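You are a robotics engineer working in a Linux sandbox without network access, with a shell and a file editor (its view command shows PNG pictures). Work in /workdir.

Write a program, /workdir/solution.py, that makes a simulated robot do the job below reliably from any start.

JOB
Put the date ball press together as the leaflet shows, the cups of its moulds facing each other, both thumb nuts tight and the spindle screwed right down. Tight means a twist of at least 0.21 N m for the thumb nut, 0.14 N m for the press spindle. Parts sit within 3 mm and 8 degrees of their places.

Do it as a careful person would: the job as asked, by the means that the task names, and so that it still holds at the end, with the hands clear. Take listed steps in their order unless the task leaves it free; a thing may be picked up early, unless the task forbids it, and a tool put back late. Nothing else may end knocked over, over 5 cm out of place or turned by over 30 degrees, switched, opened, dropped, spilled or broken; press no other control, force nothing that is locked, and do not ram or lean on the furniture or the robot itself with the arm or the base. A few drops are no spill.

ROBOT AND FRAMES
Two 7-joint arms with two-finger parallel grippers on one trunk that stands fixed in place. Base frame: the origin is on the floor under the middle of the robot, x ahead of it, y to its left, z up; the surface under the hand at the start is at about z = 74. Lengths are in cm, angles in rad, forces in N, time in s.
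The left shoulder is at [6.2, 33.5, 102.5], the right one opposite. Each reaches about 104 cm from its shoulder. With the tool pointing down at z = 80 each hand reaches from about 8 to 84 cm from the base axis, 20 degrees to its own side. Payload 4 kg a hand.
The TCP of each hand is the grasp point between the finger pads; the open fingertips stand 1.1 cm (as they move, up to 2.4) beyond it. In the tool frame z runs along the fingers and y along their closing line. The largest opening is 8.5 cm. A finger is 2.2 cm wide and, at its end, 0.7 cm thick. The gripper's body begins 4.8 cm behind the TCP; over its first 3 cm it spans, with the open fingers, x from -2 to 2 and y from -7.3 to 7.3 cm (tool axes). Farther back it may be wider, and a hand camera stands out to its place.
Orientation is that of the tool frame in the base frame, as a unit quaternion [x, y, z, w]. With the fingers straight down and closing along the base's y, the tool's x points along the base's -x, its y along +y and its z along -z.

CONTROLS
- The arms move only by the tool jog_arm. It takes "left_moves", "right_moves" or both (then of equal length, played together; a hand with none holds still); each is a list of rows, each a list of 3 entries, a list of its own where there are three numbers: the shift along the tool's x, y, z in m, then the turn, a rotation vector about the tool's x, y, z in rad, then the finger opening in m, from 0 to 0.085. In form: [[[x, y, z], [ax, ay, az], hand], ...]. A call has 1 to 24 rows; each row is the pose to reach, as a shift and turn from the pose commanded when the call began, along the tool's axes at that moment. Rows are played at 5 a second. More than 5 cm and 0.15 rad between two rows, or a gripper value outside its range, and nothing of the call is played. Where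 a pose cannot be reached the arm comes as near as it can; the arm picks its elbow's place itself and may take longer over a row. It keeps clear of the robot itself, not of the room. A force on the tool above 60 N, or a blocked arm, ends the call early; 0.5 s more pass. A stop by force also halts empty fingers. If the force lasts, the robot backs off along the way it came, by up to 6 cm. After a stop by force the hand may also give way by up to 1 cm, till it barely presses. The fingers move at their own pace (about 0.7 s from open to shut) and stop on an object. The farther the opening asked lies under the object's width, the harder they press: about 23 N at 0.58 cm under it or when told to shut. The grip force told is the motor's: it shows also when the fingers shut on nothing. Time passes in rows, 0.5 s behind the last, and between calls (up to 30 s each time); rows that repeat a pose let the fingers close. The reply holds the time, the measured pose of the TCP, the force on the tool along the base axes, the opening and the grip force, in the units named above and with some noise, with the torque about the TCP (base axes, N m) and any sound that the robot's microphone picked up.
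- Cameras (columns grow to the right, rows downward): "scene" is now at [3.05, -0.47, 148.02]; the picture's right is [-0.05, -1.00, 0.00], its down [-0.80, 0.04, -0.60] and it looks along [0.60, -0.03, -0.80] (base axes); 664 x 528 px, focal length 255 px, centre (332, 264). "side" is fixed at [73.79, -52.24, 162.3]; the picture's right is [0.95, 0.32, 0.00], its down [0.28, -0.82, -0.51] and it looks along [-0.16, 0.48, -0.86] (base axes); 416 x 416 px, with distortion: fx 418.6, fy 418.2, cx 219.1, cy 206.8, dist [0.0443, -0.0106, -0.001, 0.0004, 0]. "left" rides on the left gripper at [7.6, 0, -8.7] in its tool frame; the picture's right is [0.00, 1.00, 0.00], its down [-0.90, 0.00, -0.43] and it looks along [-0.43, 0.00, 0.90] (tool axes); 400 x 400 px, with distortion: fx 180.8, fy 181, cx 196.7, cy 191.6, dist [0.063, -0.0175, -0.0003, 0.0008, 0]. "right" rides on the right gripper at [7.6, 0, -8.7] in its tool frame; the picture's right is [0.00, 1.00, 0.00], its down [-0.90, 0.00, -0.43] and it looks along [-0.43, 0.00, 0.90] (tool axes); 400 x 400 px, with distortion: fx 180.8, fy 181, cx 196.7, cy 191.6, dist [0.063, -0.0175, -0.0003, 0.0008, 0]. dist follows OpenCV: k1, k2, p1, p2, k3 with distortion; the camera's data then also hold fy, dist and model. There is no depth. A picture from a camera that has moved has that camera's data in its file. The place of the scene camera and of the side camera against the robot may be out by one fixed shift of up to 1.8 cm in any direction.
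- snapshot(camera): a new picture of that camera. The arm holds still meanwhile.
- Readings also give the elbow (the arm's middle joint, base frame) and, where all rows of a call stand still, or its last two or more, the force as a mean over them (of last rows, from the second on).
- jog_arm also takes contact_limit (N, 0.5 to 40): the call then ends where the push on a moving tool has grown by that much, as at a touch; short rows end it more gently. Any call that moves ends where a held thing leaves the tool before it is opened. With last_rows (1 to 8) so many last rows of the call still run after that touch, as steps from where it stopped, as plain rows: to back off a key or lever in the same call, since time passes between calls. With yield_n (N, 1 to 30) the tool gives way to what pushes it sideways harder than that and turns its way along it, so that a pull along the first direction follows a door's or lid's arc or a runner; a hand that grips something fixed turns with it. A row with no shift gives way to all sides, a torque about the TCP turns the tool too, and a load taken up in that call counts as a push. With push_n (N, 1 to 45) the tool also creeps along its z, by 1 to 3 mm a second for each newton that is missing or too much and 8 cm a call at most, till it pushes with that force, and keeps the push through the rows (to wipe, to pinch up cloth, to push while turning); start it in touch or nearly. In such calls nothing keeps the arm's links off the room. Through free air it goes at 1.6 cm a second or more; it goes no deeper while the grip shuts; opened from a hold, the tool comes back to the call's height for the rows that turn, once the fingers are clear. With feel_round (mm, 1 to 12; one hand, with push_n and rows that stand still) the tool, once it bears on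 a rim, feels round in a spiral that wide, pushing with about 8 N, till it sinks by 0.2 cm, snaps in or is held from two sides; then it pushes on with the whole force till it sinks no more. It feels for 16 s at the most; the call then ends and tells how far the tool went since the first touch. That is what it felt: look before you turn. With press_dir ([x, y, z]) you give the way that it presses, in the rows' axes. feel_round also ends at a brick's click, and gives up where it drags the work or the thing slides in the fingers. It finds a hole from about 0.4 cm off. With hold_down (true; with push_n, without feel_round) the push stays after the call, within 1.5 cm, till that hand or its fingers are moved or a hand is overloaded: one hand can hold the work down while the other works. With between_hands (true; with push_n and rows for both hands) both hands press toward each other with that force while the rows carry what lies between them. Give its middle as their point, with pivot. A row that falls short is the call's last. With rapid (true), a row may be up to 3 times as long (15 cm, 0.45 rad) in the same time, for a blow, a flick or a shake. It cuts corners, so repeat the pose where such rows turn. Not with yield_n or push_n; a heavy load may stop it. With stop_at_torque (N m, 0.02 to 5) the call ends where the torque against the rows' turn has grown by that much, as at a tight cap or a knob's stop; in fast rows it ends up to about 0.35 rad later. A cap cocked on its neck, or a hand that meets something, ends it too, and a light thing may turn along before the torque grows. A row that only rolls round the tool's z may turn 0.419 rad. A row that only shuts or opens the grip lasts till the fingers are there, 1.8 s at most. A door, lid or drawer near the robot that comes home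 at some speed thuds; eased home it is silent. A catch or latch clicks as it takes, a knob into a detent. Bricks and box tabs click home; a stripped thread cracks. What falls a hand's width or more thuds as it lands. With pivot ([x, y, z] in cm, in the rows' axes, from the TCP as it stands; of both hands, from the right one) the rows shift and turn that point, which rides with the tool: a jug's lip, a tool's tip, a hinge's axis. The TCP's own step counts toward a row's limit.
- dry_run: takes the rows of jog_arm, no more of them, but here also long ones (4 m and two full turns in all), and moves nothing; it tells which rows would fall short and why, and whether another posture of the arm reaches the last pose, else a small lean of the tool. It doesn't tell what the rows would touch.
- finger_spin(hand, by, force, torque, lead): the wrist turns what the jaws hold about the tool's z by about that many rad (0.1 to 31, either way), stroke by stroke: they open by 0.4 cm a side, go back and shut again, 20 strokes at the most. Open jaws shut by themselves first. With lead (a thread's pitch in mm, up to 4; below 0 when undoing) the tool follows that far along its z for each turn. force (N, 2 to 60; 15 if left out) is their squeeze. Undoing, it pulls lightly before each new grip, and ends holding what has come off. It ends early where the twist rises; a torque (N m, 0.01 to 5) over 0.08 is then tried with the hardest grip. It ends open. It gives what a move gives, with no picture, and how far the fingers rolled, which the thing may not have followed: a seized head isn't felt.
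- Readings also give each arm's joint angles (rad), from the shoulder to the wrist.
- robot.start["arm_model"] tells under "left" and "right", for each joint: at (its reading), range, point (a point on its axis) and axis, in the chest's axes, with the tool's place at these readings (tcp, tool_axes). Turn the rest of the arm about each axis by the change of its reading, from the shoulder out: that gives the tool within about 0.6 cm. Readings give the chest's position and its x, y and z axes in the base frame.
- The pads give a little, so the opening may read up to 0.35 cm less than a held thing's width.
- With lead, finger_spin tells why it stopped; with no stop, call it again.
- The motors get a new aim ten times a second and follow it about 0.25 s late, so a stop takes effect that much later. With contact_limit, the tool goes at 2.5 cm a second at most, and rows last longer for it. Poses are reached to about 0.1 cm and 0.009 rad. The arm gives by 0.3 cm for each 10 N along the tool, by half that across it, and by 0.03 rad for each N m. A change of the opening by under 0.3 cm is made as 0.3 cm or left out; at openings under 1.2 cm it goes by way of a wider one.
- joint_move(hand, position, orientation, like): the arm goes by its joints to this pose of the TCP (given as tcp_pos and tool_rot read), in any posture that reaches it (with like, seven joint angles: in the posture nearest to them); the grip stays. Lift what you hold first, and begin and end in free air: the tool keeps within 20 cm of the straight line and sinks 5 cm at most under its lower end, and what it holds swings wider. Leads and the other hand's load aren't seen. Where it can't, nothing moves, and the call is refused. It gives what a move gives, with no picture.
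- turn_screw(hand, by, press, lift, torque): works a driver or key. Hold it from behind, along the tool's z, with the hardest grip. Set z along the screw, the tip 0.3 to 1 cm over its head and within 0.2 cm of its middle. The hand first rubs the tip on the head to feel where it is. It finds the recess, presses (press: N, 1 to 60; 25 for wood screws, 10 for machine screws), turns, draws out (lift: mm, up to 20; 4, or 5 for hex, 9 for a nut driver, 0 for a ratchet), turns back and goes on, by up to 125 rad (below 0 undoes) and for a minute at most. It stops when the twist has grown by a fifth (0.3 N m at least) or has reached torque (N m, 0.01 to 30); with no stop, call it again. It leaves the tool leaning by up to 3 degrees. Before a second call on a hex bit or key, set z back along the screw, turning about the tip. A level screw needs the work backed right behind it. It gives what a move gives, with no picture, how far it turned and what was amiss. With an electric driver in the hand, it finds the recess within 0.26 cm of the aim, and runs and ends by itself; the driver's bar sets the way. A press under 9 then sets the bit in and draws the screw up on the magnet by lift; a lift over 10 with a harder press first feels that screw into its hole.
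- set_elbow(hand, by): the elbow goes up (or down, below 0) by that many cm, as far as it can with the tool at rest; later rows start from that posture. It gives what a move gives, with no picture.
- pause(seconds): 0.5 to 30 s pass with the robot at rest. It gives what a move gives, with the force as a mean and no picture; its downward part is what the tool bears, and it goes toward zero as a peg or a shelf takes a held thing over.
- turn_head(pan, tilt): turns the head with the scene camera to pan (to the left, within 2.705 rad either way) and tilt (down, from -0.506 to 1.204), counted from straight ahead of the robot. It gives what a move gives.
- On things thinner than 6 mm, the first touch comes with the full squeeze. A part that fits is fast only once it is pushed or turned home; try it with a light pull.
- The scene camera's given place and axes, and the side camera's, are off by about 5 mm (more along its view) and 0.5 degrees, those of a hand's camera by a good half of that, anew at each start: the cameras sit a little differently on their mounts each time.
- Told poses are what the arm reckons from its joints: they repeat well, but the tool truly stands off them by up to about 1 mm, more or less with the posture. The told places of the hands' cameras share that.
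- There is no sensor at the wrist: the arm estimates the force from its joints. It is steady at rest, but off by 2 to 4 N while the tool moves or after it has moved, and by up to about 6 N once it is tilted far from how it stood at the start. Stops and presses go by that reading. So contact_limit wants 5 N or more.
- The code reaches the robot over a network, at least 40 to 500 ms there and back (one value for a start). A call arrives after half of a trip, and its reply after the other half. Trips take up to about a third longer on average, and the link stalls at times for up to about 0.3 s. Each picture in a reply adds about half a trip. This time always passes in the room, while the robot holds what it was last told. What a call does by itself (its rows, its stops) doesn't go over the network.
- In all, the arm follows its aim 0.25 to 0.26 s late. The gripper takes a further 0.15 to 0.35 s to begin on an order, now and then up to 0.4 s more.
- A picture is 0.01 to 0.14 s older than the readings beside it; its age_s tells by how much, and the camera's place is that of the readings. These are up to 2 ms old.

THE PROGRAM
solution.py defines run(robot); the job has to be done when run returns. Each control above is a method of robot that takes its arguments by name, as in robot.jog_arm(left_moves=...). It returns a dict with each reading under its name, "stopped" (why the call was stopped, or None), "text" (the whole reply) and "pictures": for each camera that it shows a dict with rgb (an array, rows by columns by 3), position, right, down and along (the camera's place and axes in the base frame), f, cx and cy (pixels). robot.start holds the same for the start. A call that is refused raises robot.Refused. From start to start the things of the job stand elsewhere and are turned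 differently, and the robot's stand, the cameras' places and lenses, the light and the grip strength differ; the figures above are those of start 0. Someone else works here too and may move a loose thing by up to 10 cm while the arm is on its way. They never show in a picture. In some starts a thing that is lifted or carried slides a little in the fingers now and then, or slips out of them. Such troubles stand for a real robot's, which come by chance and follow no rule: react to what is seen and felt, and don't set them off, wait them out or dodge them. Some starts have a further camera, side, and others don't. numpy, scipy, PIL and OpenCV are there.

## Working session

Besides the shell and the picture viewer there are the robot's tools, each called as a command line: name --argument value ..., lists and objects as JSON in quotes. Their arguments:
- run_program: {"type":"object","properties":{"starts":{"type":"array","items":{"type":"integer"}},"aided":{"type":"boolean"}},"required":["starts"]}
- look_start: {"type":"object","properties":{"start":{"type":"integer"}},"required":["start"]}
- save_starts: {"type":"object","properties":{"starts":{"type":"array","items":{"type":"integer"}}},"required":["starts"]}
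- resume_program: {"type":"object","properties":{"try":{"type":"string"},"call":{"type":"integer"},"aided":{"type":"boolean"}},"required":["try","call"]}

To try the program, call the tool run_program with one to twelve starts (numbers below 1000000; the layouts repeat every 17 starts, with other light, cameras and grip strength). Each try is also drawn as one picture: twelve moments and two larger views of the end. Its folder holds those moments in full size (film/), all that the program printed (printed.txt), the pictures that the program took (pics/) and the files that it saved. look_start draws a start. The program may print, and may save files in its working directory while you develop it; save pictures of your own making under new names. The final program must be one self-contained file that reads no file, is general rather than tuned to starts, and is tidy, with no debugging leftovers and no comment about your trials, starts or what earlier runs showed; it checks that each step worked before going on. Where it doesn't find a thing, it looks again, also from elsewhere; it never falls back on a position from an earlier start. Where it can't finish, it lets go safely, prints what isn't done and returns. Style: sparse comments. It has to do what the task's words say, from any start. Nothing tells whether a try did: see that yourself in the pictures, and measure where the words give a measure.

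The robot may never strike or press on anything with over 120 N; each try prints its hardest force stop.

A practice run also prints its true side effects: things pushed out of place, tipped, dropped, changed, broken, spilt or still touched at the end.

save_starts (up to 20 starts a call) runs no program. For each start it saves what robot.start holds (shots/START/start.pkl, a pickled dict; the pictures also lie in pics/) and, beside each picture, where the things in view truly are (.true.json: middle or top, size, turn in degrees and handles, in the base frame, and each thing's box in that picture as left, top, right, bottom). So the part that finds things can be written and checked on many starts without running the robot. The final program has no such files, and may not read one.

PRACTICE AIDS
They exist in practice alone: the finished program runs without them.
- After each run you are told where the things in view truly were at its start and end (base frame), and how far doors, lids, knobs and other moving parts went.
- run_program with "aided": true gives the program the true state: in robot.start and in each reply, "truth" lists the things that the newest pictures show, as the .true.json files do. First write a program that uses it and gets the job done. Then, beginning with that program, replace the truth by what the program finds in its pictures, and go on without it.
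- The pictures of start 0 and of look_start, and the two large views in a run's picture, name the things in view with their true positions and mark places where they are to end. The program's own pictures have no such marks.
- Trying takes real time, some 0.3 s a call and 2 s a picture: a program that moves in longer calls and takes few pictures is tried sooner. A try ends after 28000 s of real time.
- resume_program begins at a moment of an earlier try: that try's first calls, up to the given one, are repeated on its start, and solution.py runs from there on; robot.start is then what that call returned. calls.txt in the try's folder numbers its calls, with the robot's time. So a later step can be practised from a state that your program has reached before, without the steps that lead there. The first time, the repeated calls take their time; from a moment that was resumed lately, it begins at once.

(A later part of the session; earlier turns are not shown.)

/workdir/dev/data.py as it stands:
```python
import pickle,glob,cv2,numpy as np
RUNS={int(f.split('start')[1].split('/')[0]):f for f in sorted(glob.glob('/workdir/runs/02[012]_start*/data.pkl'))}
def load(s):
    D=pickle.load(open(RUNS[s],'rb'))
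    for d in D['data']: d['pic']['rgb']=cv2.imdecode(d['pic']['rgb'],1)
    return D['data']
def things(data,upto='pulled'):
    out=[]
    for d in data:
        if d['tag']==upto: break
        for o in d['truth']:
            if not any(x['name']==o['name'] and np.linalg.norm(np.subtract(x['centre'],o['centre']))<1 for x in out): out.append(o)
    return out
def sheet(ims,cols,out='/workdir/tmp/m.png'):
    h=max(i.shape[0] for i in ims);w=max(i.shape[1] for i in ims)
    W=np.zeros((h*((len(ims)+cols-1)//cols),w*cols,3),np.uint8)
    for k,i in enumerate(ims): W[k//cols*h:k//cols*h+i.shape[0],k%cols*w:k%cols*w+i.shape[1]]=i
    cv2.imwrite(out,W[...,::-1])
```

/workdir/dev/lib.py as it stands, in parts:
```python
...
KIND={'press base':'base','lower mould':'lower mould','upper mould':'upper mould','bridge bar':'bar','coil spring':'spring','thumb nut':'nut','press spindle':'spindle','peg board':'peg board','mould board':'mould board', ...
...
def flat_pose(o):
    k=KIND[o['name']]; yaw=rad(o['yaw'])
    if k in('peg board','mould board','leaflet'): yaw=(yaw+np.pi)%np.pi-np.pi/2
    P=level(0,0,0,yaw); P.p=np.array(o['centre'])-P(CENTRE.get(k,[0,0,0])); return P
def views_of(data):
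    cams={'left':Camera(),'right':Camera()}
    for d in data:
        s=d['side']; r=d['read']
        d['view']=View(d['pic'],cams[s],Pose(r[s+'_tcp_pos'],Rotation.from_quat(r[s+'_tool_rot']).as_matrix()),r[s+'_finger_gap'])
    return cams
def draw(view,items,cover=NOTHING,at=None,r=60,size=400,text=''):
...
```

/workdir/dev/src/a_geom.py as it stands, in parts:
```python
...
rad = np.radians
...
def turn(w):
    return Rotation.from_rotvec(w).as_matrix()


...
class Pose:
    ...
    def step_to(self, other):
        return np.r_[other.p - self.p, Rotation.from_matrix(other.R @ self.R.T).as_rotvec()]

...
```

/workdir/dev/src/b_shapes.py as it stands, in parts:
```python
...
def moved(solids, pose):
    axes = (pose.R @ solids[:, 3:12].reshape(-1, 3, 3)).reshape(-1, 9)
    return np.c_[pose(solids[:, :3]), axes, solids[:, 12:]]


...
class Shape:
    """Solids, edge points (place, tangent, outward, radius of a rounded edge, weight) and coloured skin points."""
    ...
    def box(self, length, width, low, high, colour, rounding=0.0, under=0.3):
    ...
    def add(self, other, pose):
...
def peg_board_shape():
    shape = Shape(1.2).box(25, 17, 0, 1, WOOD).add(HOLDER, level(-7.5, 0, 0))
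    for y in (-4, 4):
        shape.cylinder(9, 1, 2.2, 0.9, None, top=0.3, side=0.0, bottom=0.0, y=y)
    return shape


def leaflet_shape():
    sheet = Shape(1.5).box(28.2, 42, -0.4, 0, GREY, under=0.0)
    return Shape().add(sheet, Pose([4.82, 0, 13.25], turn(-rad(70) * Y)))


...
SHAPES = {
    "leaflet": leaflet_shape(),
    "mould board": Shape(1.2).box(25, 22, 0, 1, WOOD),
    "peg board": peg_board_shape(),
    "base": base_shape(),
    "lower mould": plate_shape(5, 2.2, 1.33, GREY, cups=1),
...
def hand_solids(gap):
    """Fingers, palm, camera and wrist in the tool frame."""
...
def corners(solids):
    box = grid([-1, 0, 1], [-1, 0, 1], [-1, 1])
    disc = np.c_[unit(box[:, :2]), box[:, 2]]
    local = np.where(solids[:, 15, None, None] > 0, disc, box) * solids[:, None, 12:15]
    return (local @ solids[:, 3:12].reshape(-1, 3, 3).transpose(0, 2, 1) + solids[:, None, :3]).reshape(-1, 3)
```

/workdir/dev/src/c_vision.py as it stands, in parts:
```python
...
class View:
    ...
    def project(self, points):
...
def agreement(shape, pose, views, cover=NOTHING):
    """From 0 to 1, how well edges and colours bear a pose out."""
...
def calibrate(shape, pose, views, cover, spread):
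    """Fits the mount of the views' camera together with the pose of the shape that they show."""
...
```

```bash
cd /workdir; cat dev/g1.py; cat dev/base2.py; ls runs shots | head -80
```

```text
import time
def aiming(target,yaw,pitch,dist,side=0):
    R=pointing_down(yaw,pitch)
    return Pose(np.array(target)-R@(np.array([7.6,side,-8.7])+unit([-.22,0,1])*dist),R)
def run(robot):
    h=H(robot); A={s:Arm0(h,s) for s in('left','right')}; data=[]; t00=time.time()
    tr={}
    def shot(s,tag):
        h.call('jog_arm',**{s+'_moves':[[[0,0,0],[0,0,0],h.gap[s]]]})
        r=h.call('snapshot',camera=s); h.log.clear(); p=dict(r['pictures'][s])
        p['rgb']=cv2.imencode('.png',p['rgb'])[1]
        data.append(dict(tag=tag,side=s,pic=p,read={k:v for k,v in h.last.items() if k.startswith(s)},truth=r['truth']))
        return r['truth']
    def go(s,pose,*then):
        if A[s].q()[1]>0 and A[s].chain.follow(A[s].q(),[pose,*then])>.15: h.go(s,pose.p,pose.R)
        else: A[s].travel(pose,*then)
    def up(s,z=98):
        p,R=h.pose(s)
        if p[2]<z-1:
            sh=A[s].chain.shoulder; d=unit((sh-p)*[1,1,0])
            h.go(s,p+d*4*(np.linalg.norm((sh-p)[:2])>60)+UP*(z-p[2]))
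    things=[]
    def note(T):
        for o in T:
            things[:]=[x for x in things if not(x['name']==o['name'] and (x['name'] not in('coil spring','thumb nut') or np.linalg.norm(np.subtract(x['centre'],o['centre']))<1))]+[o]
    note(robot.start['truth'])
    park={'left':Pose([36,42,102],pointing_down(rad(60))),'right':Pose([36,-42,102],pointing_down(rad(-60)))}
    go('right',park['right'])
    for s,g in(('left',1),('right',-1)):
        for x,y,pt,yw in((48,34,0,20),(67,38,-8,20),(66,18,-8,0),(50,10,0,0)):
            go(s,Pose([x,g*y,101],pointing_down(g*rad(yw),rad(pt)))); note(shot(s,'survey'))
        for o in sorted(things,key=lambda o:o['centre'][0]):
            if o['name'] in('leaflet','mould board') or (o['centre'][1]>5)!=(s=='left') and o['name']!='press base': continue
            c=np.array(o['centre']); big=o['size'][0]>10
            if o['name']=='peg board': c=c+7.5*heading(rad(o['yaw']-90 if np.sin(rad(o['yaw']))<0 else o['yaw']+90))
            if o['name']=='press base': c[2]=80
            d=(c-A[s].chain.shoulder); yaw=np.arctan2(d[1],d[0])+g*rad(20)
            for side in(-6,6):
                for pt in(0,-10,-20,-30,-40):
                    P=aiming(c,yaw,rad(pt),24 if big else 22.5,side)
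                    P.p[2]=max(P.p[2],89.5)
                    if A[s].chain.in_reach(P+UP*3): break
                try: go(s,P); shot(s,o['name'])
                except Trouble as e: print('skip',o['name'],e)
        up(s); go(s,park[s])
    B=[o for o in things if o['name']=='press base'][0]; c=np.array(B['centre']); e=heading(rad(B['yaw']))
    lane=np.mean([o['centre'][1]+(-11 if o['name']=='mould board' else 8.5) for o in things if 'board' in o['name']])
    post=min((c+7.8*e,c-7.8*e),key=lambda p:p[0]); post[2]=82.3
    s='left' if post[1]>0 else 'right'; R=pointing_down(np.arctan2(post[1]-lane,post[0]-40)+rad(90 if s=='left' else -90)); h.gap[s]=.045
    go(s,Pose(post+UP*12,R),Pose(post,R)); shot(s,'post'); h.go(s,post,R); grip(h,s,0.)
    goal=np.array([40,lane,82.3]); n=int(np.linalg.norm(goal-post)/2)+1
    rep(h.go(s,goal,R,step=1.5),s)
    grip(h,s,.045); h.go(s,goal+UP*14,R)
    h.gap[s]=.085
    B2=[o for o in shot(s,'pulled') if o['name']=='press base'][0]; print('PULL',B['centre'],B['yaw'],'post',post,'->',goal,B2['centre'],B2['yaw'],B2['tilt'])
    c=np.array(B2['centre']); c[2]=80
    go(s,park[s])
    for s,g in(('left',1),('right',-1)):
        for yaw,pt,side,dist in((0,0,0,26),(10,15,5,24),(60,12,5,24),(90,-12,0,24),(120,0,-5,28),(180,12,0,24),(180,-12,-5,26),(240,0,5,26)):
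            try:
                P=aiming(c,rad(yaw)*g,rad(pt),dist,side); P.p[2]=max(P.p[2],91.5)
                go(s,P); shot(s,'calib')
            except Trouble as e: print('skip calib',e)
        up(s); go(s,park[s])
    pickle.dump(dict(data=data,arm_model=robot.start['arm_model']),open('data.pkl','wb')); print('real',time.time()-t00,len(data))
    print('PULL',B['centre'],B['yaw'],'post',post,'->',goal,B2['centre'],B2['yaw'],B2['tilt'])
import pickle
class Arm0:
    def __init__(s,h,side):
        s.h=h; s.side=side; st=h.r.start
        m=st.get('arm_model') or pickle.load(open('/workdir/shots/4/start.pkl','rb'))['arm_model']
        s.chain=Chain(m[side],Pose(st['chest position'],np.array(st['chest axes']).T))
    def q(s): return np.array(s.h.last[s.side+'_joint angles'])
    def travel(s,*poses):
        for q in s.chain.postures(poses,s.q()):
            t0=s.h.last['time']
            try: r=s.h.call('joint_move',hand=s.side,position=poses[0].p.tolist(),orientation=Rotation.from_matrix(poses[0].R).as_quat().tolist(),like=q.tolist())
            except s.h.r.Refused as e: print('refused',e); continue
            if not QUIET or r['time']-t0>10: print('travel',s.side,np.round(poses[0].p,1),'err',np.abs(Pose(*s.h.pose(s.side)).step_to(poses[0])).max().round(2),'dq',np.abs(s.q()-q).max().round(2),'dt',round(r['time']-t0,1),r['stopped'])
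            return
        raise Trouble('no posture')
def extra(r): return [l for l in r['text'].split('\n') if not l.startswith(('left_','right_','chest','head','time')) and 'joints allow' not in l]
def truth(h,name,near=None):
    r=h.call('snapshot',camera='side')
    c=[o for o in r['truth'] if o['name']==name]
    if near is not None: c.sort(key=lambda o:np.linalg.norm(np.array(o['centre'][:2])-near[:2]))
    print('   TRUE',name,c[0]['centre'],c[0]['yaw'],c[0]['tilt']); return c[0]
def rep(r,s): print('  ',extra(r),r[s+'_tcp_pos'],'gap',r[s+'_finger_gap'],'F',r[s+'_ft_force'],'M',r[s+'_moment'],'q7',r[s+'_joint angles'][6],'t',r['time'])
runs:
002_start4
003_start4
004_start4
005_start4
006_start4
007_start4
008_start4
009_start4
010_start4
011_start4
012_start4
013_start4
014_start4
015_start4
016_start4
017_start4
018_start4
019_start21
019_start22
020_start21
020_start30
021_start34
021_start35
021_start36
021_start37
021_start39
021_start40
021_start41
021_start44
021_start45
021_start47
021_start48
021_start50

shots:
0
1
10
11
12
13
14
15
16
2
3
4
5
6
7
8
9
```

View /workdir/start0/pics/000_scene.png

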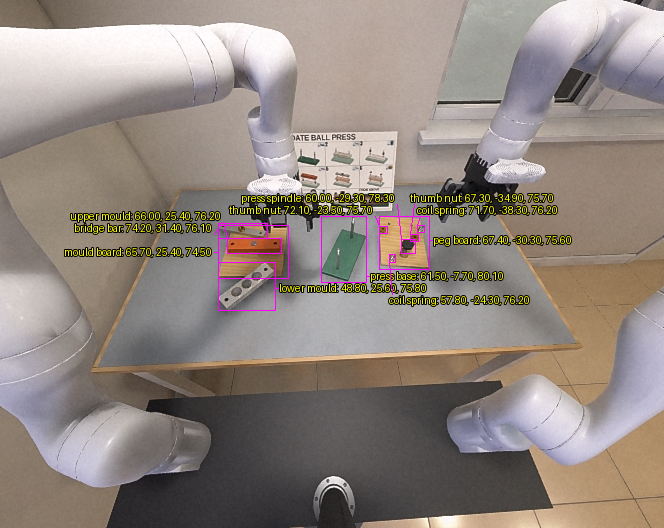

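View /workdir/start0/pics/000_side.png

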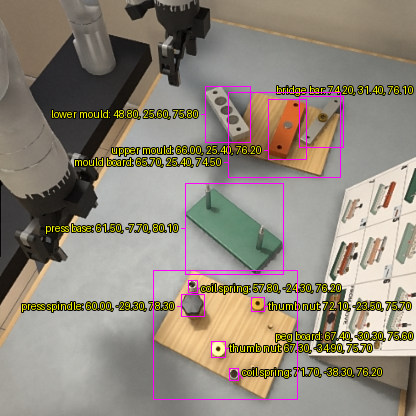

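```bash
cd /workdir/dev; cat > t0.py <<'EOF'
from lib import *
for s in RUNS:
    D=load(s); T=things(D)
    print(s,len(D),' | '.join('%s %s y%.0f t%.0f'%(KIND[o['name']][:7],np.round(o['centre'],1).tolist(),o['yaw'],o['tilt']) for o in T if KIND[o['name']] in('spring','nut','spindle','bar')))
D=load(36); views_of(D)
sheet([d['pic']['rgb'] for d in D if d['tag']=='survey'],4)
EOF
python t0.py
```

```text
21 46 bar [78.5, 16.0, 75.8] y-94 t19 | spring [50.6, -25.6, 75.2] y0 t0 | spring [75.8, -32.0, 76.2] y70 t0 | nut [60.5, -23.3, 75.7] y24 t0 | nut [64.7, -38.5, 74.9] y13 t18 | spindle [57.0, -29.0, 78.3] y90 t0
30 40 bar [78.5, 20.1, 76.1] y-93 t0 | spring [83.4, -34.9, 75.2] y-10 t0 | spring [71.0, -33.6, 76.2] y82 t0 | nut [70.0, -29.4, 75.7] y90 t0 | nut [70.0, -38.5, 75.7] y90 t0 | spindle [57.9, -32.0, 77.5] y142 t95
34 47 bar [74.2, 31.4, 76.1] y-106 t0 | spring [57.8, -24.3, 76.2] y-5 t0 | spring [71.7, -38.3, 76.2] y-29 t0 | nut [72.1, -23.5, 75.7] y-24 t0 | nut [67.3, -34.9, 75.7] y83 t0 | spindle [60.0, -29.3, 78.3] y83 t0
35 48 bar [76.7, 36.2, 75.9] y-126 t7 | spring [73.5, -24.5, 76.2] y29 t0 | spring [78.7, -19.9, 74.9] y88 t90 | nut [67.3, -14.5, 75.7] y63 t0 | nut [62.7, -19.4, 75.7] y-114 t0 | spindle [54.0, -15.1, 77.5] y140 t95
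36 48 bar [57.8, 26.7, 76.1] y96 t0 | spring [72.0, -14.7, 75.2] y-41 t0 | spring [69.4, -27.4, 76.2] y42 t0 | nut [67.8, -20.1, 75.7] y121 t0 | nut [64.2, -25.6, 75.7] y-74 t0 | spindle [57.7, -23.0, 78.3] y85 t0
37 48 bar [73.8, 34.3, 75.8] y-120 t7 | spring [74.1, -20.7, 74.9] y90 t90 | spring [66.4, -33.4, 75.2] y-107 t0 | nut [63.2, -14.7, 75.3] y-101 t54 | nut [56.2, -25.6, 75.7] y167 t0 | spindle [48.4, -22.7, 77.5] y-10 t95
39 48 bar [76.3, 37.1, 76.1] y100 t0 | spring [60.1, -7.4, 76.2] y155 t0 | spring [49.2, -15.8, 74.9] y90 t90 | nut [62.6, -11.8, 75.7] y73 t0 | nut [65.0, -18.5, 75.7] y90 t0 | spindle [57.0, -14.0, 78.3] y90 t0
40 48 bar [72.8, 31.9, 76.0] y130 t7 | spring [61.3, -17.8, 76.2] y-23 t0 | spring [74.0, -23.3, 74.9] y-83 t90 | nut [52.1, -21.1, 75.7] y-159 t0 | nut [62.9, -25.8, 75.7] y174 t0 | spindle [45.4, -25.7, 76.5] y-118 t95
41 48 bar [70.9, 36.1, 76.1] y-78 t0 | spring [74.7, -26.5, 75.2] y-168 t0 | spring [70.3, -18.1, 76.2] y-142 t0 | nut [65.5, -13.3, 75.7] y95 t0 | nut [66.1, -27.1, 74.9] y-153 t18 | spindle [54.6, -20.2, 77.5] y60 t95
44 48 bar [74.2, 20.0, 75.5] y80 t20 | spring [44.5, -24.2, 74.9] y-89 t90 | spring [66.9, -24.7, 76.2] y84 t0 | nut [62.4, -19.4, 75.7] y5 t0 | nut [61.3, -33.8, 74.9] y76 t16 | spindle [59.3, -23.6, 77.5] y40 t95
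45 48 bar [72.1, 29.4, 76.1] y-115 t0 | spring [73.3, -24.9, 75.2] y-128 t0 | spring [68.5, -34.8, 74.9] y171 t90 | nut [64.7, -17.5, 75.7] y180 t0 | nut [63.5, -26.0, 75.7] y56 t0 | spindle [46.2, -20.8, 77.5] y82 t95
47 46 bar [78.5, 20.1, 76.1] y-93 t0 | spring [83.4, -34.9, 75.2] y-11 t0 | spring [71.0, -33.6, 76.2] y82 t0 | nut [70.0, -29.5, 75.7] y90 t0 | nut [70.0, -38.5, 75.7] y90 t0 | spindle [57.9, -32.1, 77.5] y142 t95
48 47 bar [70.0, 19.5, 76.1] y-53 t0 | spring [44.3, -23.9, 74.9] y-89 t90 | spring [68.8, -29.0, 76.2] y23 t0 | nut [61.8, -19.6, 75.2] y-57 t51 | nut [62.1, -34.5, 75.7] y23 t0 | spindle [52.0, -29.0, 78.3] y90 t0
50 48 bar [78.0, 22.7, 75.8] y-97 t15 | spring [74.5, -40.3, 74.9] y-177 t90 | spring [76.7, -21.1, 76.2] y-65 t0 | nut [66.1, -26.3, 75.7] y32 t0 | nut [68.5, -38.7, 75.3] y-8 t90 | spindle [57.1, -28.3, 78.3] y88 t0
```

View /workdir/tmp/m.png

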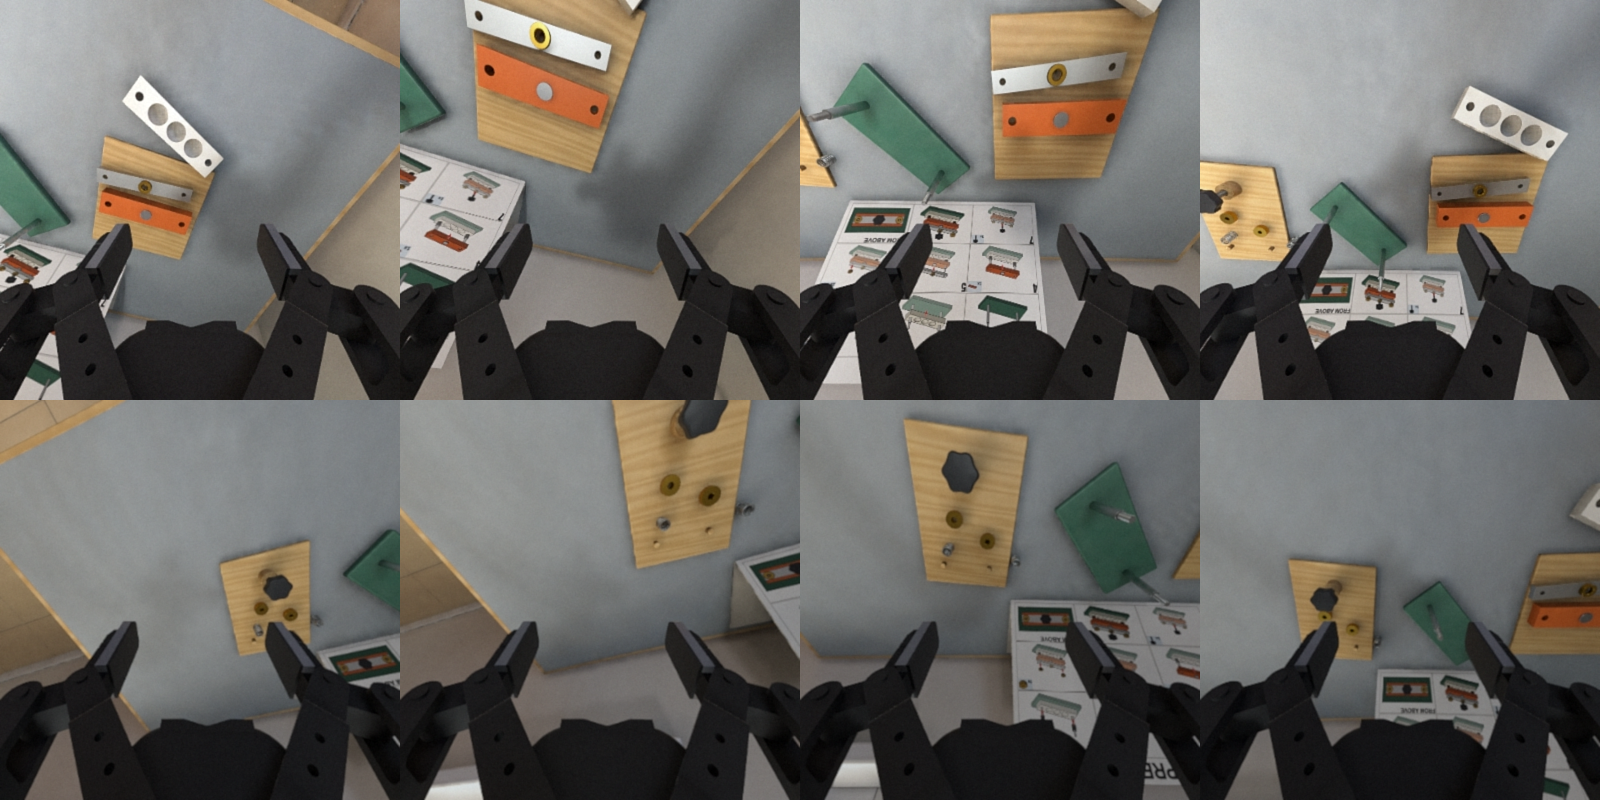

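```bash
cd /workdir/dev; sed -i 's/shape.cylinder(9, 1, 2.2/shape.cylinder(8, 1, 2.2/' src/b_shapes.py; cat > t1.py <<'EOF'
from lib import *
E=[]
for s in RUNS:
    D=load(s); cams=views_of(D)
    B=[o for d in D if d['tag']=='calib' for o in d['truth'] if o['name']=='press base'][0]; P0=flat_pose(B)
    out=''
    for side in cams:
        V=[d['view'] for d in D if d['tag']=='calib' and d['side']==side]
        t=time.time(); P=calibrate(SHAPES['base'],P0+[.2,-.1,.0],V,NOTHING,np.array([3,3,3,.6,.6,.6]))
        out+=' %s err %s mount %s a %.2f'%(side[0],P0.step_to(P)*[1,1,1,57,57,57],Pose().step_to(cams[side].mount)*[1,1,1,57,57,57],agreement(SHAPES['base'],P,V))
        E.append(P0.step_to(P))
    print(s,out,round(time.time()-t,2))
print(np.mean(E,0),np.std(E,0))
EOF
python t1.py
```

```text
21  l err [ 0.   -0.   -0.02 -0.04  0.01  0.26] mount [ 0.06 -0.08 -0.07  0.06  0.03  0.03] a 0.77 r err [ 0.07 -0.04  0.2   0.03  0.19 -0.05] mount [ 0.21 -0.07  0.29 -0.07  0.1  -0.1 ] a 0.80 0.43
30  l err [ 0.32  0.24 -0.27  0.06 -0.47  0.39] mount [ 0.  0. -0. -0.  0.  0.] a 0.85 r err [ 0.04 -0.08 -0.59 -0.04  0.35 -0.  ] mount [ 0.22 -0.11 -0.4   0.11  0.16  0.09] a 0.73 0.35
34  l err [-0.03  0.02  0.06  0.22  0.38  0.27] mount [ 0.13  0.12  0.14 -0.09  0.03 -0.02] a 0.79 r err [-0.06 -0.02  0.1   0.18  0.31  0.47] mount [ 0.28 -0.29 -0.18  0.17  0.12  0.05] a 0.82 0.41
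35  l err [ 0.09 -0.04  0.11 -0.03  0.07  0.65] mount [ 0.26 -0.15 -0.07  0.09  0.2   0.08] a 0.81 r err [-0.03 -0.12 -0.06 -0.07  0.3   0.42] mount [ 0.07  0.14  0.01 -0.23  0.01 -0.08] a 0.80 0.41
36  l err [ 0.08  0.05 -0.02  0.03  0.24  0.42] mount [ 0.12 -0.12 -0.19  0.12 -0.07 -0.01] a 0.82 r err [ 0.   -0.05 -0.04  0.23  0.29  0.23] mount [-0.25 -0.02 -0.02 -0.   -0.06 -0.08] a 0.82 0.41
37  l err [ 0.04  0.03 -0.01  0.    0.34 -0.5 ] mount [ 0.09  0.2   0.04 -0.12  0.01 -0.03] a 0.78 r err [ 0.05 -0.01 -0.19  0.08  0.2  -0.4 ] mount [-0.11  0.05 -0.16 -0.08 -0.03 -0.05] a 0.83 0.41
39  l err [ 0.03 -0.09 -0.16 -0.07  0.25 -0.66] mount [ 0.11 -0.18 -0.26  0.15  0.08 -0.01] a 0.81 r err [-0.19  0.08 -0.25  0.1   0.51 -0.51] mount [ 0.14  0.19 -0.17 -0.2   0.12  0.03] a 0.80 0.4
40  l err [ 0.06  0.05  0.02 -0.06  0.1   0.38] mount [ 0.07  0.12 -0.03 -0.16  0.06  0.06] a 0.80 r err [ 0.07 -0.06 -0.11  0.1   0.05  0.46] mount [-0.    0.03 -0.16 -0.1   0.01  0.07] a 0.78 0.4
41  l err [-0.02  0.05  0.1   0.07  0.28  0.27] mount [-0.29  0.12  0.08 -0.13 -0.14  0.01] a 0.81 r err [-0.04  0.11  0.11  0.09  0.42 -0.05] mount [ 0.27 -0.16  0.07  0.03  0.15 -0.09] a 0.79 0.41
44  l err [-0.08  0.1  -0.04  0.06  0.17 -0.16] mount [ 0.04 -0.11 -0.15  0.02  0.03 -0.04] a 0.78 r err [ 0.03  0.01 -0.09  0.25  0.11  0.03] mount [ 0.09 -0.01 -0.02 -0.06  0.   -0.08] a 0.83 0.4
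45  l err [-0.    0.14  0.1   0.25  0.27 -0.18] mount [ 0.21  0.02 -0.09  0.01  0.08  0.08] a 0.82 r err [ 0.09 -0.07  0.06 -0.01  0.44 -0.43] mount [-0.19  0.28  0.22 -0.22 -0.09 -0.01] a 0.80 0.4
47  l err [ 0.06  0.04  0.    0.16  0.11 -0.34] mount [ 0.13  0.22 -0.02 -0.11  0.1   0.05] a 0.85 r err [ 0.1   0.01  0.06  0.11  0.26 -0.4 ] mount [-0.01  0.02 -0.02  0.02  0.01  0.03] a 0.84 0.41
48  l err [-0.05  0.06  0.03 -0.06 -0.01 -0.58] mount [ 0.14 -0.06  0.04 -0.08  0.17 -0.05] a 0.81 r err [-0.    0.11 -0.06  0.02  0.21 -0.44] mount [ 0.12 -0.12 -0.19  0.05  0.09  0.02] a 0.81 0.4
50  l err [-0.08 -0.16 -0.08 -0.09  0.23  0.03] mount [ 0.16  0.06 -0.03 -0.12  0.17 -0.  ] a 0.80 r err [ 0.04 -0.01  0.13 -0.09  0.28  0.19] mount [ 0.14  0.11  0.33 -0.17  0.08 -0.07] a 0.84 0.4
[ 0.02  0.01 -0.03  0.    0.   -0.  ] [0.09 0.08 0.15 0.   0.   0.01]
```

```bash
cd /workdir/dev; cat > t0.py <<'EOF'
from lib import *
import json
for s in range(17):
    T={}
    for f in glob.glob('/workdir/shots/%d/pics/*.true.json'%s):
        J=json.load(open(f)); J=J if isinstance(J,list) else J.get('things',J)
        for o in J: T.setdefault(o['name'],o)
    g=lambda n:'%s %s y%.0f'%(n[:7],np.round(T[n]['centre'][:2]).astype(int).tolist(),T[n]['yaw']) if n in T else '-'
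    print(s,' | '.join(g(n) for n in('leaflet','press base','peg board','mould board','bridge bar','upper mould','lower mould')),T['leaflet']['size'],T['leaflet']['centre'][2])
D=load(36); views_of(D); T=things(D); L=flat_pose([o for o in T if o['name']=='leaflet'][0])
sheet([draw(d['view'],[(SHAPES['leaflet'],L)]) for d in D if d['tag']=='survey'][1:8:1][:],4)
EOF
python t0.py
```

```text
Traceback (most recent call last):
  File "/workdir/dev/t0.py", line 9, in <module>
    print(s,' | '.join(g(n) for n in('leaflet','press base','peg board','mould board','bridge bar','upper mould','lower mould')),T['leaflet']['size'],T['leaflet']['centre'][2])
                                                                                                                                 ~^^^^^^^^^^^
KeyError: 'leaflet'
```

View /workdir/tmp/m.png

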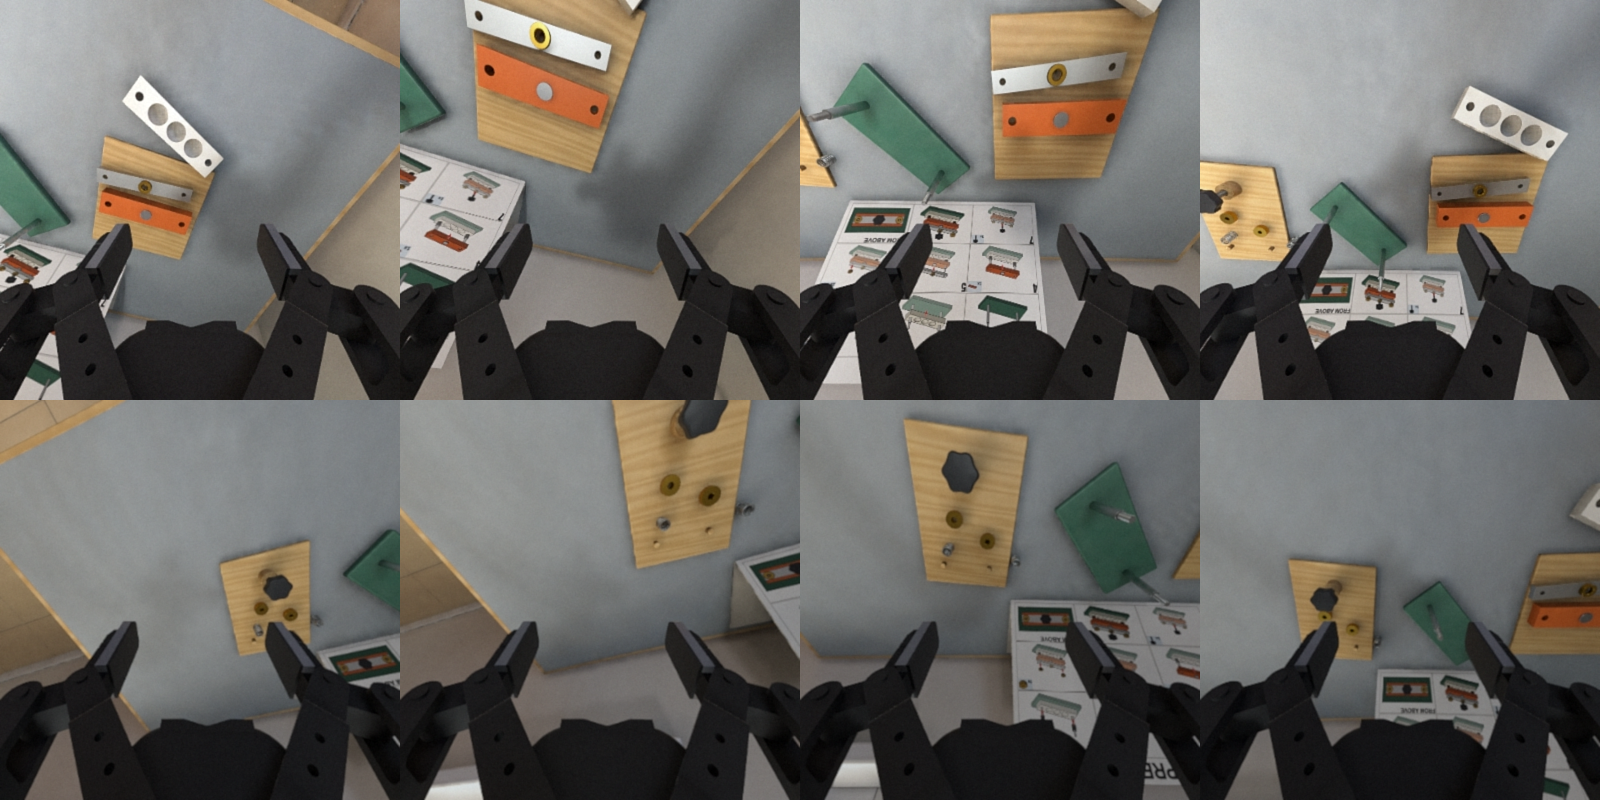

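```bash
cd /workdir/dev; cat > t0.py <<'EOF'
from lib import *
for s in RUNS:
    T={o['name']:o for o in things(load(s))}
    g=lambda n:'%s %s y%.0f'%(n[:7],np.round(T[n]['centre'][:2]).astype(int).tolist(),T[n]['yaw']) if n in T else '-'
    print(s,' | '.join(g(n) for n in('leaflet','press base','peg board','mould board','bridge bar','upper mould','lower mould')),T.get('leaflet',{}).get('size'))
EOF
python t0.py
```

```text
21 leaflet [92, -14] y-89 | press b [63, -5] y74 | peg boa [64, -29] y-90 | mould b [66, 24] y-98 | bridge  [78, 16] y-94 | upper m [66, 24] y-98 | lower m [50, 25] y-9 [42.0, 19.3, 26.5]
30 leaflet [97, 0] y-85 | press b [67, -14] y-20 | peg boa [70, -34] y-90 | mould b [70, 21] y-93 | bridge  [78, 20] y-93 | upper m [73, 18] y85 | lower m [53, 24] y94 [42.0, 19.3, 26.5]
34 leaflet [94, -9] y-90 | press b [62, -8] y156 | peg boa [67, -30] y-97 | mould b [66, 25] y-92 | bridge  [74, 31] y-106 | upper m [66, 25] y-92 | lower m [49, 26] y-47 [42.0, 19.3, 26.5]
35 leaflet [92, 2] y-92 | press b [68, 5] y-177 | peg boa [64, -18] y-92 | mould b [62, 32] y-93 | bridge  [77, 36] y-126 | upper m [63, 33] y79 | lower m [48, 34] y180 [42.0, 19.3, 26.5]
36 leaflet [92, 6] y-91 | press b [68, 2] y-140 | peg boa [65, -24] y-95 | mould b [63, 28] y-89 | bridge  [58, 27] y96 | upper m [64, 28] y-89 | lower m [46, 29] y-113 [42.0, 19.3, 26.5]
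37 leaflet [88, 0] y-89 | press b [60, 0] y111 | peg boa [60, -24] y-90 | mould b [59, 26] y-88 | bridge  [74, 34] y-120 | upper m [60, 26] y-88 | lower m [42, 25] y156 [42.0, 19.3, 26.5]
39 leaflet [93, 4] y-89 | press b [67, 5] y15 | peg boa [64, -14] y-90 | mould b [64, 32] y-107 | bridge  [76, 37] y100 | upper m [65, 32] y-107 | lower m [56, 35] y-107 [42.0, 19.3, 26.5]
40 leaflet [87, -10] y-87 | press b [59, 0] y169 | peg boa [59, -25] y-81 | mould b [59, 26] y-88 | bridge  [73, 32] y130 | upper m [60, 26] y-88 | lower m [47, 24] y118 [42.0, 19.3, 26.5]
41 leaflet [93, 7] y-88 | press b [69, 9] y-176 | peg boa [64, -18] y-85 | mould b [64, 29] y-88 | bridge  [71, 36] y-78 | upper m [64, 30] y-88 | lower m [49, 30] y166 [42.0, 19.3, 26.5]
44 leaflet [89, -2] y-92 | press b [62, 0] y-99 | peg boa [60, -24] y-89 | mould b [60, 29] y-94 | bridge  [74, 20] y80 | upper m [60, 29] y-94 | lower m [43, 28] y-17 [42.0, 19.3, 26.5]
45 leaflet [89, 0] y-90 | press b [63, 2] y-151 | peg boa [60, -22] y-99 | mould b [60, 29] y-82 | bridge  [72, 29] y-115 | upper m [60, 29] y-82 | lower m [44, 29] y93 [42.0, 19.3, 26.5]
47 leaflet [97, 0] y-85 | press b [67, -14] y-20 | peg boa [70, -34] y-90 | mould b [70, 21] y-94 | bridge  [78, 20] y-93 | upper m [73, 18] y85 | lower m [53, 24] y94 [42.0, 19.3, 26.5]
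48 leaflet [88, -14] y-90 | press b [61, -4] y177 | peg boa [60, -29] y-90 | mould b [59, 22] y-93 | bridge  [70, 20] y-53 | upper m [57, 20] y-97 | lower m [50, 22] y-93 [42.0, 19.3, 26.5]
50 leaflet [92, -12] y-96 | press b [65, -4] y72 | peg boa [65, -29] y-92 | mould b [64, 22] y-90 | bridge  [78, 23] y-97 | upper m [64, 22] y-90 | lower m [50, 21] y73 [42.0, 19.3, 26.5]
```

```bash
cd /workdir/dev; cat > t0.py <<'EOF'
from lib import *
ims=[]
for s,idx in((36,(2,6)),(40,(2,6)),(50,(2,6))):
    D=load(s); views_of(D); T=things(D); o=[o for o in T if o['name']=='leaflet'][0]; L=flat_pose(o); print(o)
    V=[d['view'] for d in D if d['tag']=='survey']
    ims+=[draw(V[i],[(SHAPES['leaflet'],L)],size=500) for i in idx]
sheet(ims,3)
EOF
python t0.py
```

```text
{'name': 'leaflet', 'centre': [91.9, 5.8, 87.3], 'size': [42.0, 19.3, 26.5], 'yaw': -91.0, 'tilt': 0, 'foot_top_z': [74.0, 100.5]}
{'name': 'leaflet', 'centre': [86.7, -10.1, 87.3], 'size': [42.0, 19.3, 26.5], 'yaw': -87.0, 'tilt': 0, 'foot_top_z': [74.0, 100.5]}
{'name': 'leaflet', 'centre': [91.5, -12.0, 87.3], 'size': [42.0, 19.3, 26.5], 'yaw': -96.0, 'tilt': 0, 'foot_top_z': [74.0, 100.5]}
```

View /workdir/tmp/m.png

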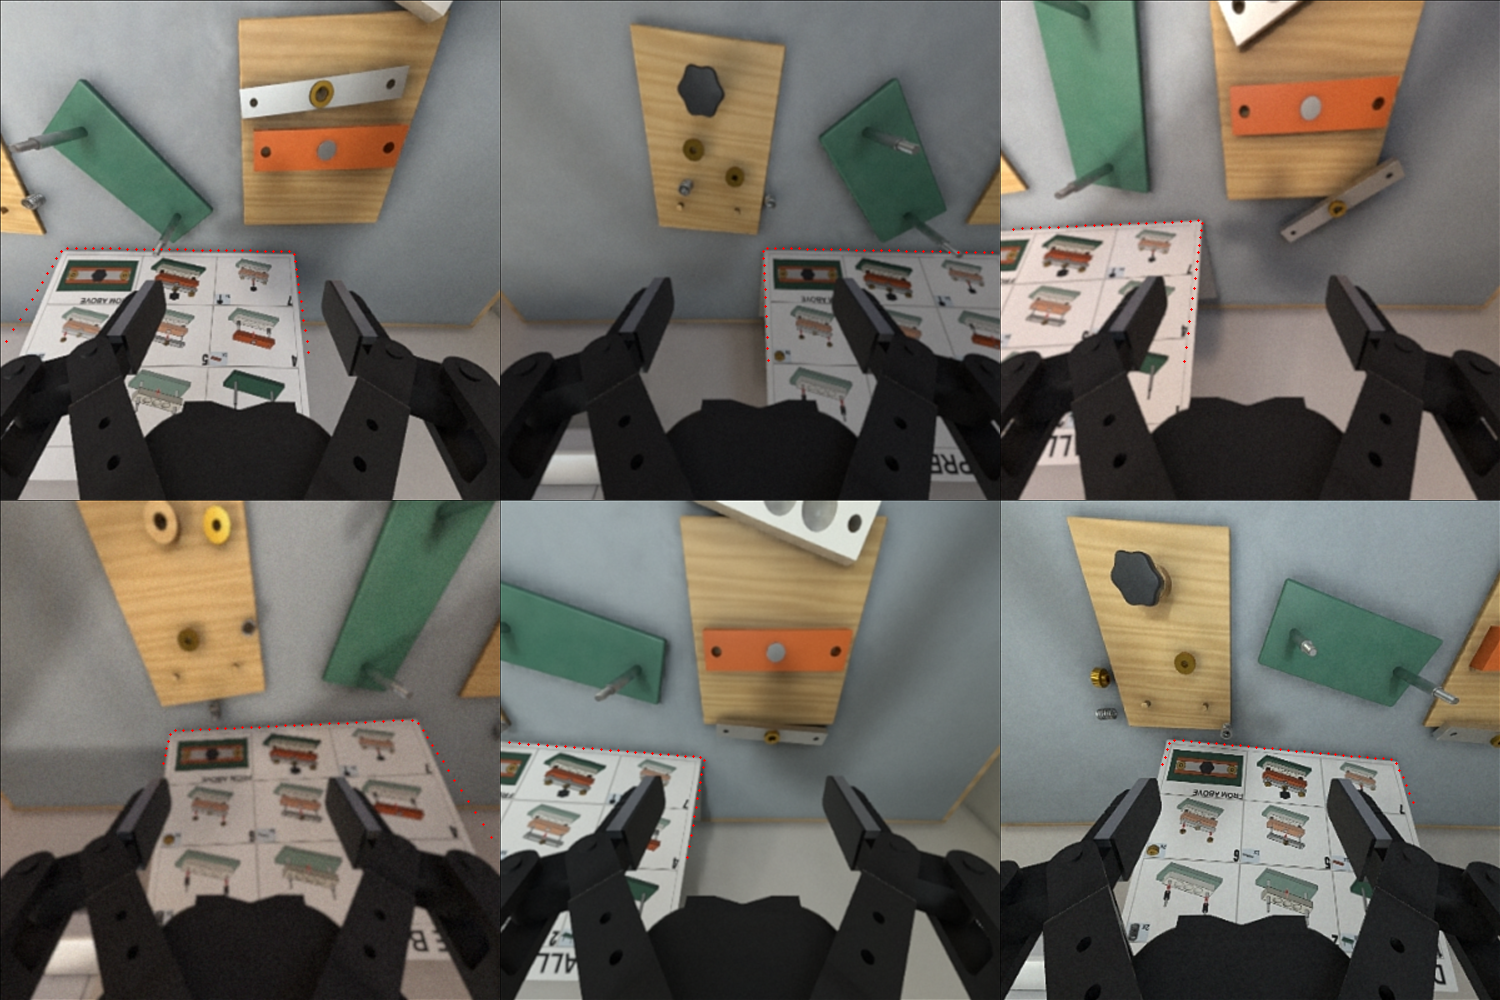

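```bash
cd /workdir/dev; python - <<'EOF'
import re
p='src/b_shapes.py'; s=open(p).read()
s=s.replace('''Shape(1.5).box(28.2, 42, -0.4, 0, GREY, under=0.0)
    return Shape().add(sheet, Pose([4.82, 0, 13.25], turn(-rad(70) * Y)))''','''Shape(1.5).box(29.7, 42, -0.4, 0, GREY, under=0.0)
    return Shape().add(sheet, Pose([7.1, 0, 13.3], turn(-rad(62) * Y)))''')
open(p,'w').write(s)
EOF
cat > t0.py <<'EOF'
from lib import *
ims=[]
for s,idx in((36,(2,6)),(40,(2,))):
    D=load(s); views_of(D); T=things(D); o=[o for o in T if o['name']=='leaflet'][0]; L=flat_pose(o)
    V=[d['view'] for d in D if d['tag']=='survey']
    ims+=[draw(V[i],[(SHAPES['leaflet'],L)],size=500) for i in idx]
def handmask(v,gap):
    im=cv2.resize(v.rgb,(500,500)); im=np.clip(im.astype(float)**.6*9,0,255).astype(np.uint8)
    for k,row in enumerate(moved(hand_solids(round(gap,1))[:12],v.tool)):
        uv=(v.project(corners(row[None]))*1.25).astype(np.int32); cv2.polylines(im,[cv2.convexHull(uv)],True,[(255,0,0),(0,255,0),(0,0,255),(255,255,0),(255,0,255)][k%5] if k<10 else (0,255,255))
    return im
d=D[0]; ims.append(handmask(d['view'],8.5)); d=[d for d in D if d['tag']=='post'][0]; ims.append(handmask(d['view'],d['read'][d['side']+'_finger_gap']))
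sheet(ims,3)
EOF
python t0.py; ls ../runs/01[17]_start4/pics ../runs/00[689]_start4/pics | head -90 | tr '\n' ' '
```

```text
../runs/006_start4/pics: 000_left.json 000_left.png 000_right.json 000_right.png 000_scene.json 000_scene.png 000_side.json 000_side.png 003_left.json 003_left.png 006_left.json 006_left.png 009_left.json 009_left.png 013_left.json 013_left.png 014_side.json 014_side.png  ../runs/008_start4/pics: 040_right.json 040_right.png 042_right.json 042_right.png 046_right.json 046_right.png 049_right.json 049_right.png 052_right.json 052_right.png 056_side.json 056_side.png 060_right.json 060_right.png 062_right.json 062_right.png 066_right.json 066_right.png 069_right.json 069_right.png 072_right.json 072_right.png 076_side.json 076_side.png 083_left.json 083_left.png 087_left.json 087_left.png 088_side.json 088_side.png  ../runs/009_start4/pics: 107_side.json 107_side.png 110_left.json 110_left.png 113_left.json 113_left.png 115_left.json 115_left.png 119_left.json 119_left.png 120_side.json 120_side.png  ../runs/011_start4/pics: 126_left.json 126_left.png 127_side.json 127_side.png  ../runs/017_start4/pics: 226_side.json 226_side.png 230_side.json 230_side.png 233_side.json 233_side.png 234_right.json 234_right.png 239_right.json 239_right.png 246_right.json 246_right.png 247_side.json 247_side.png 251_side.json 251_side.png 255_side.json 
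```

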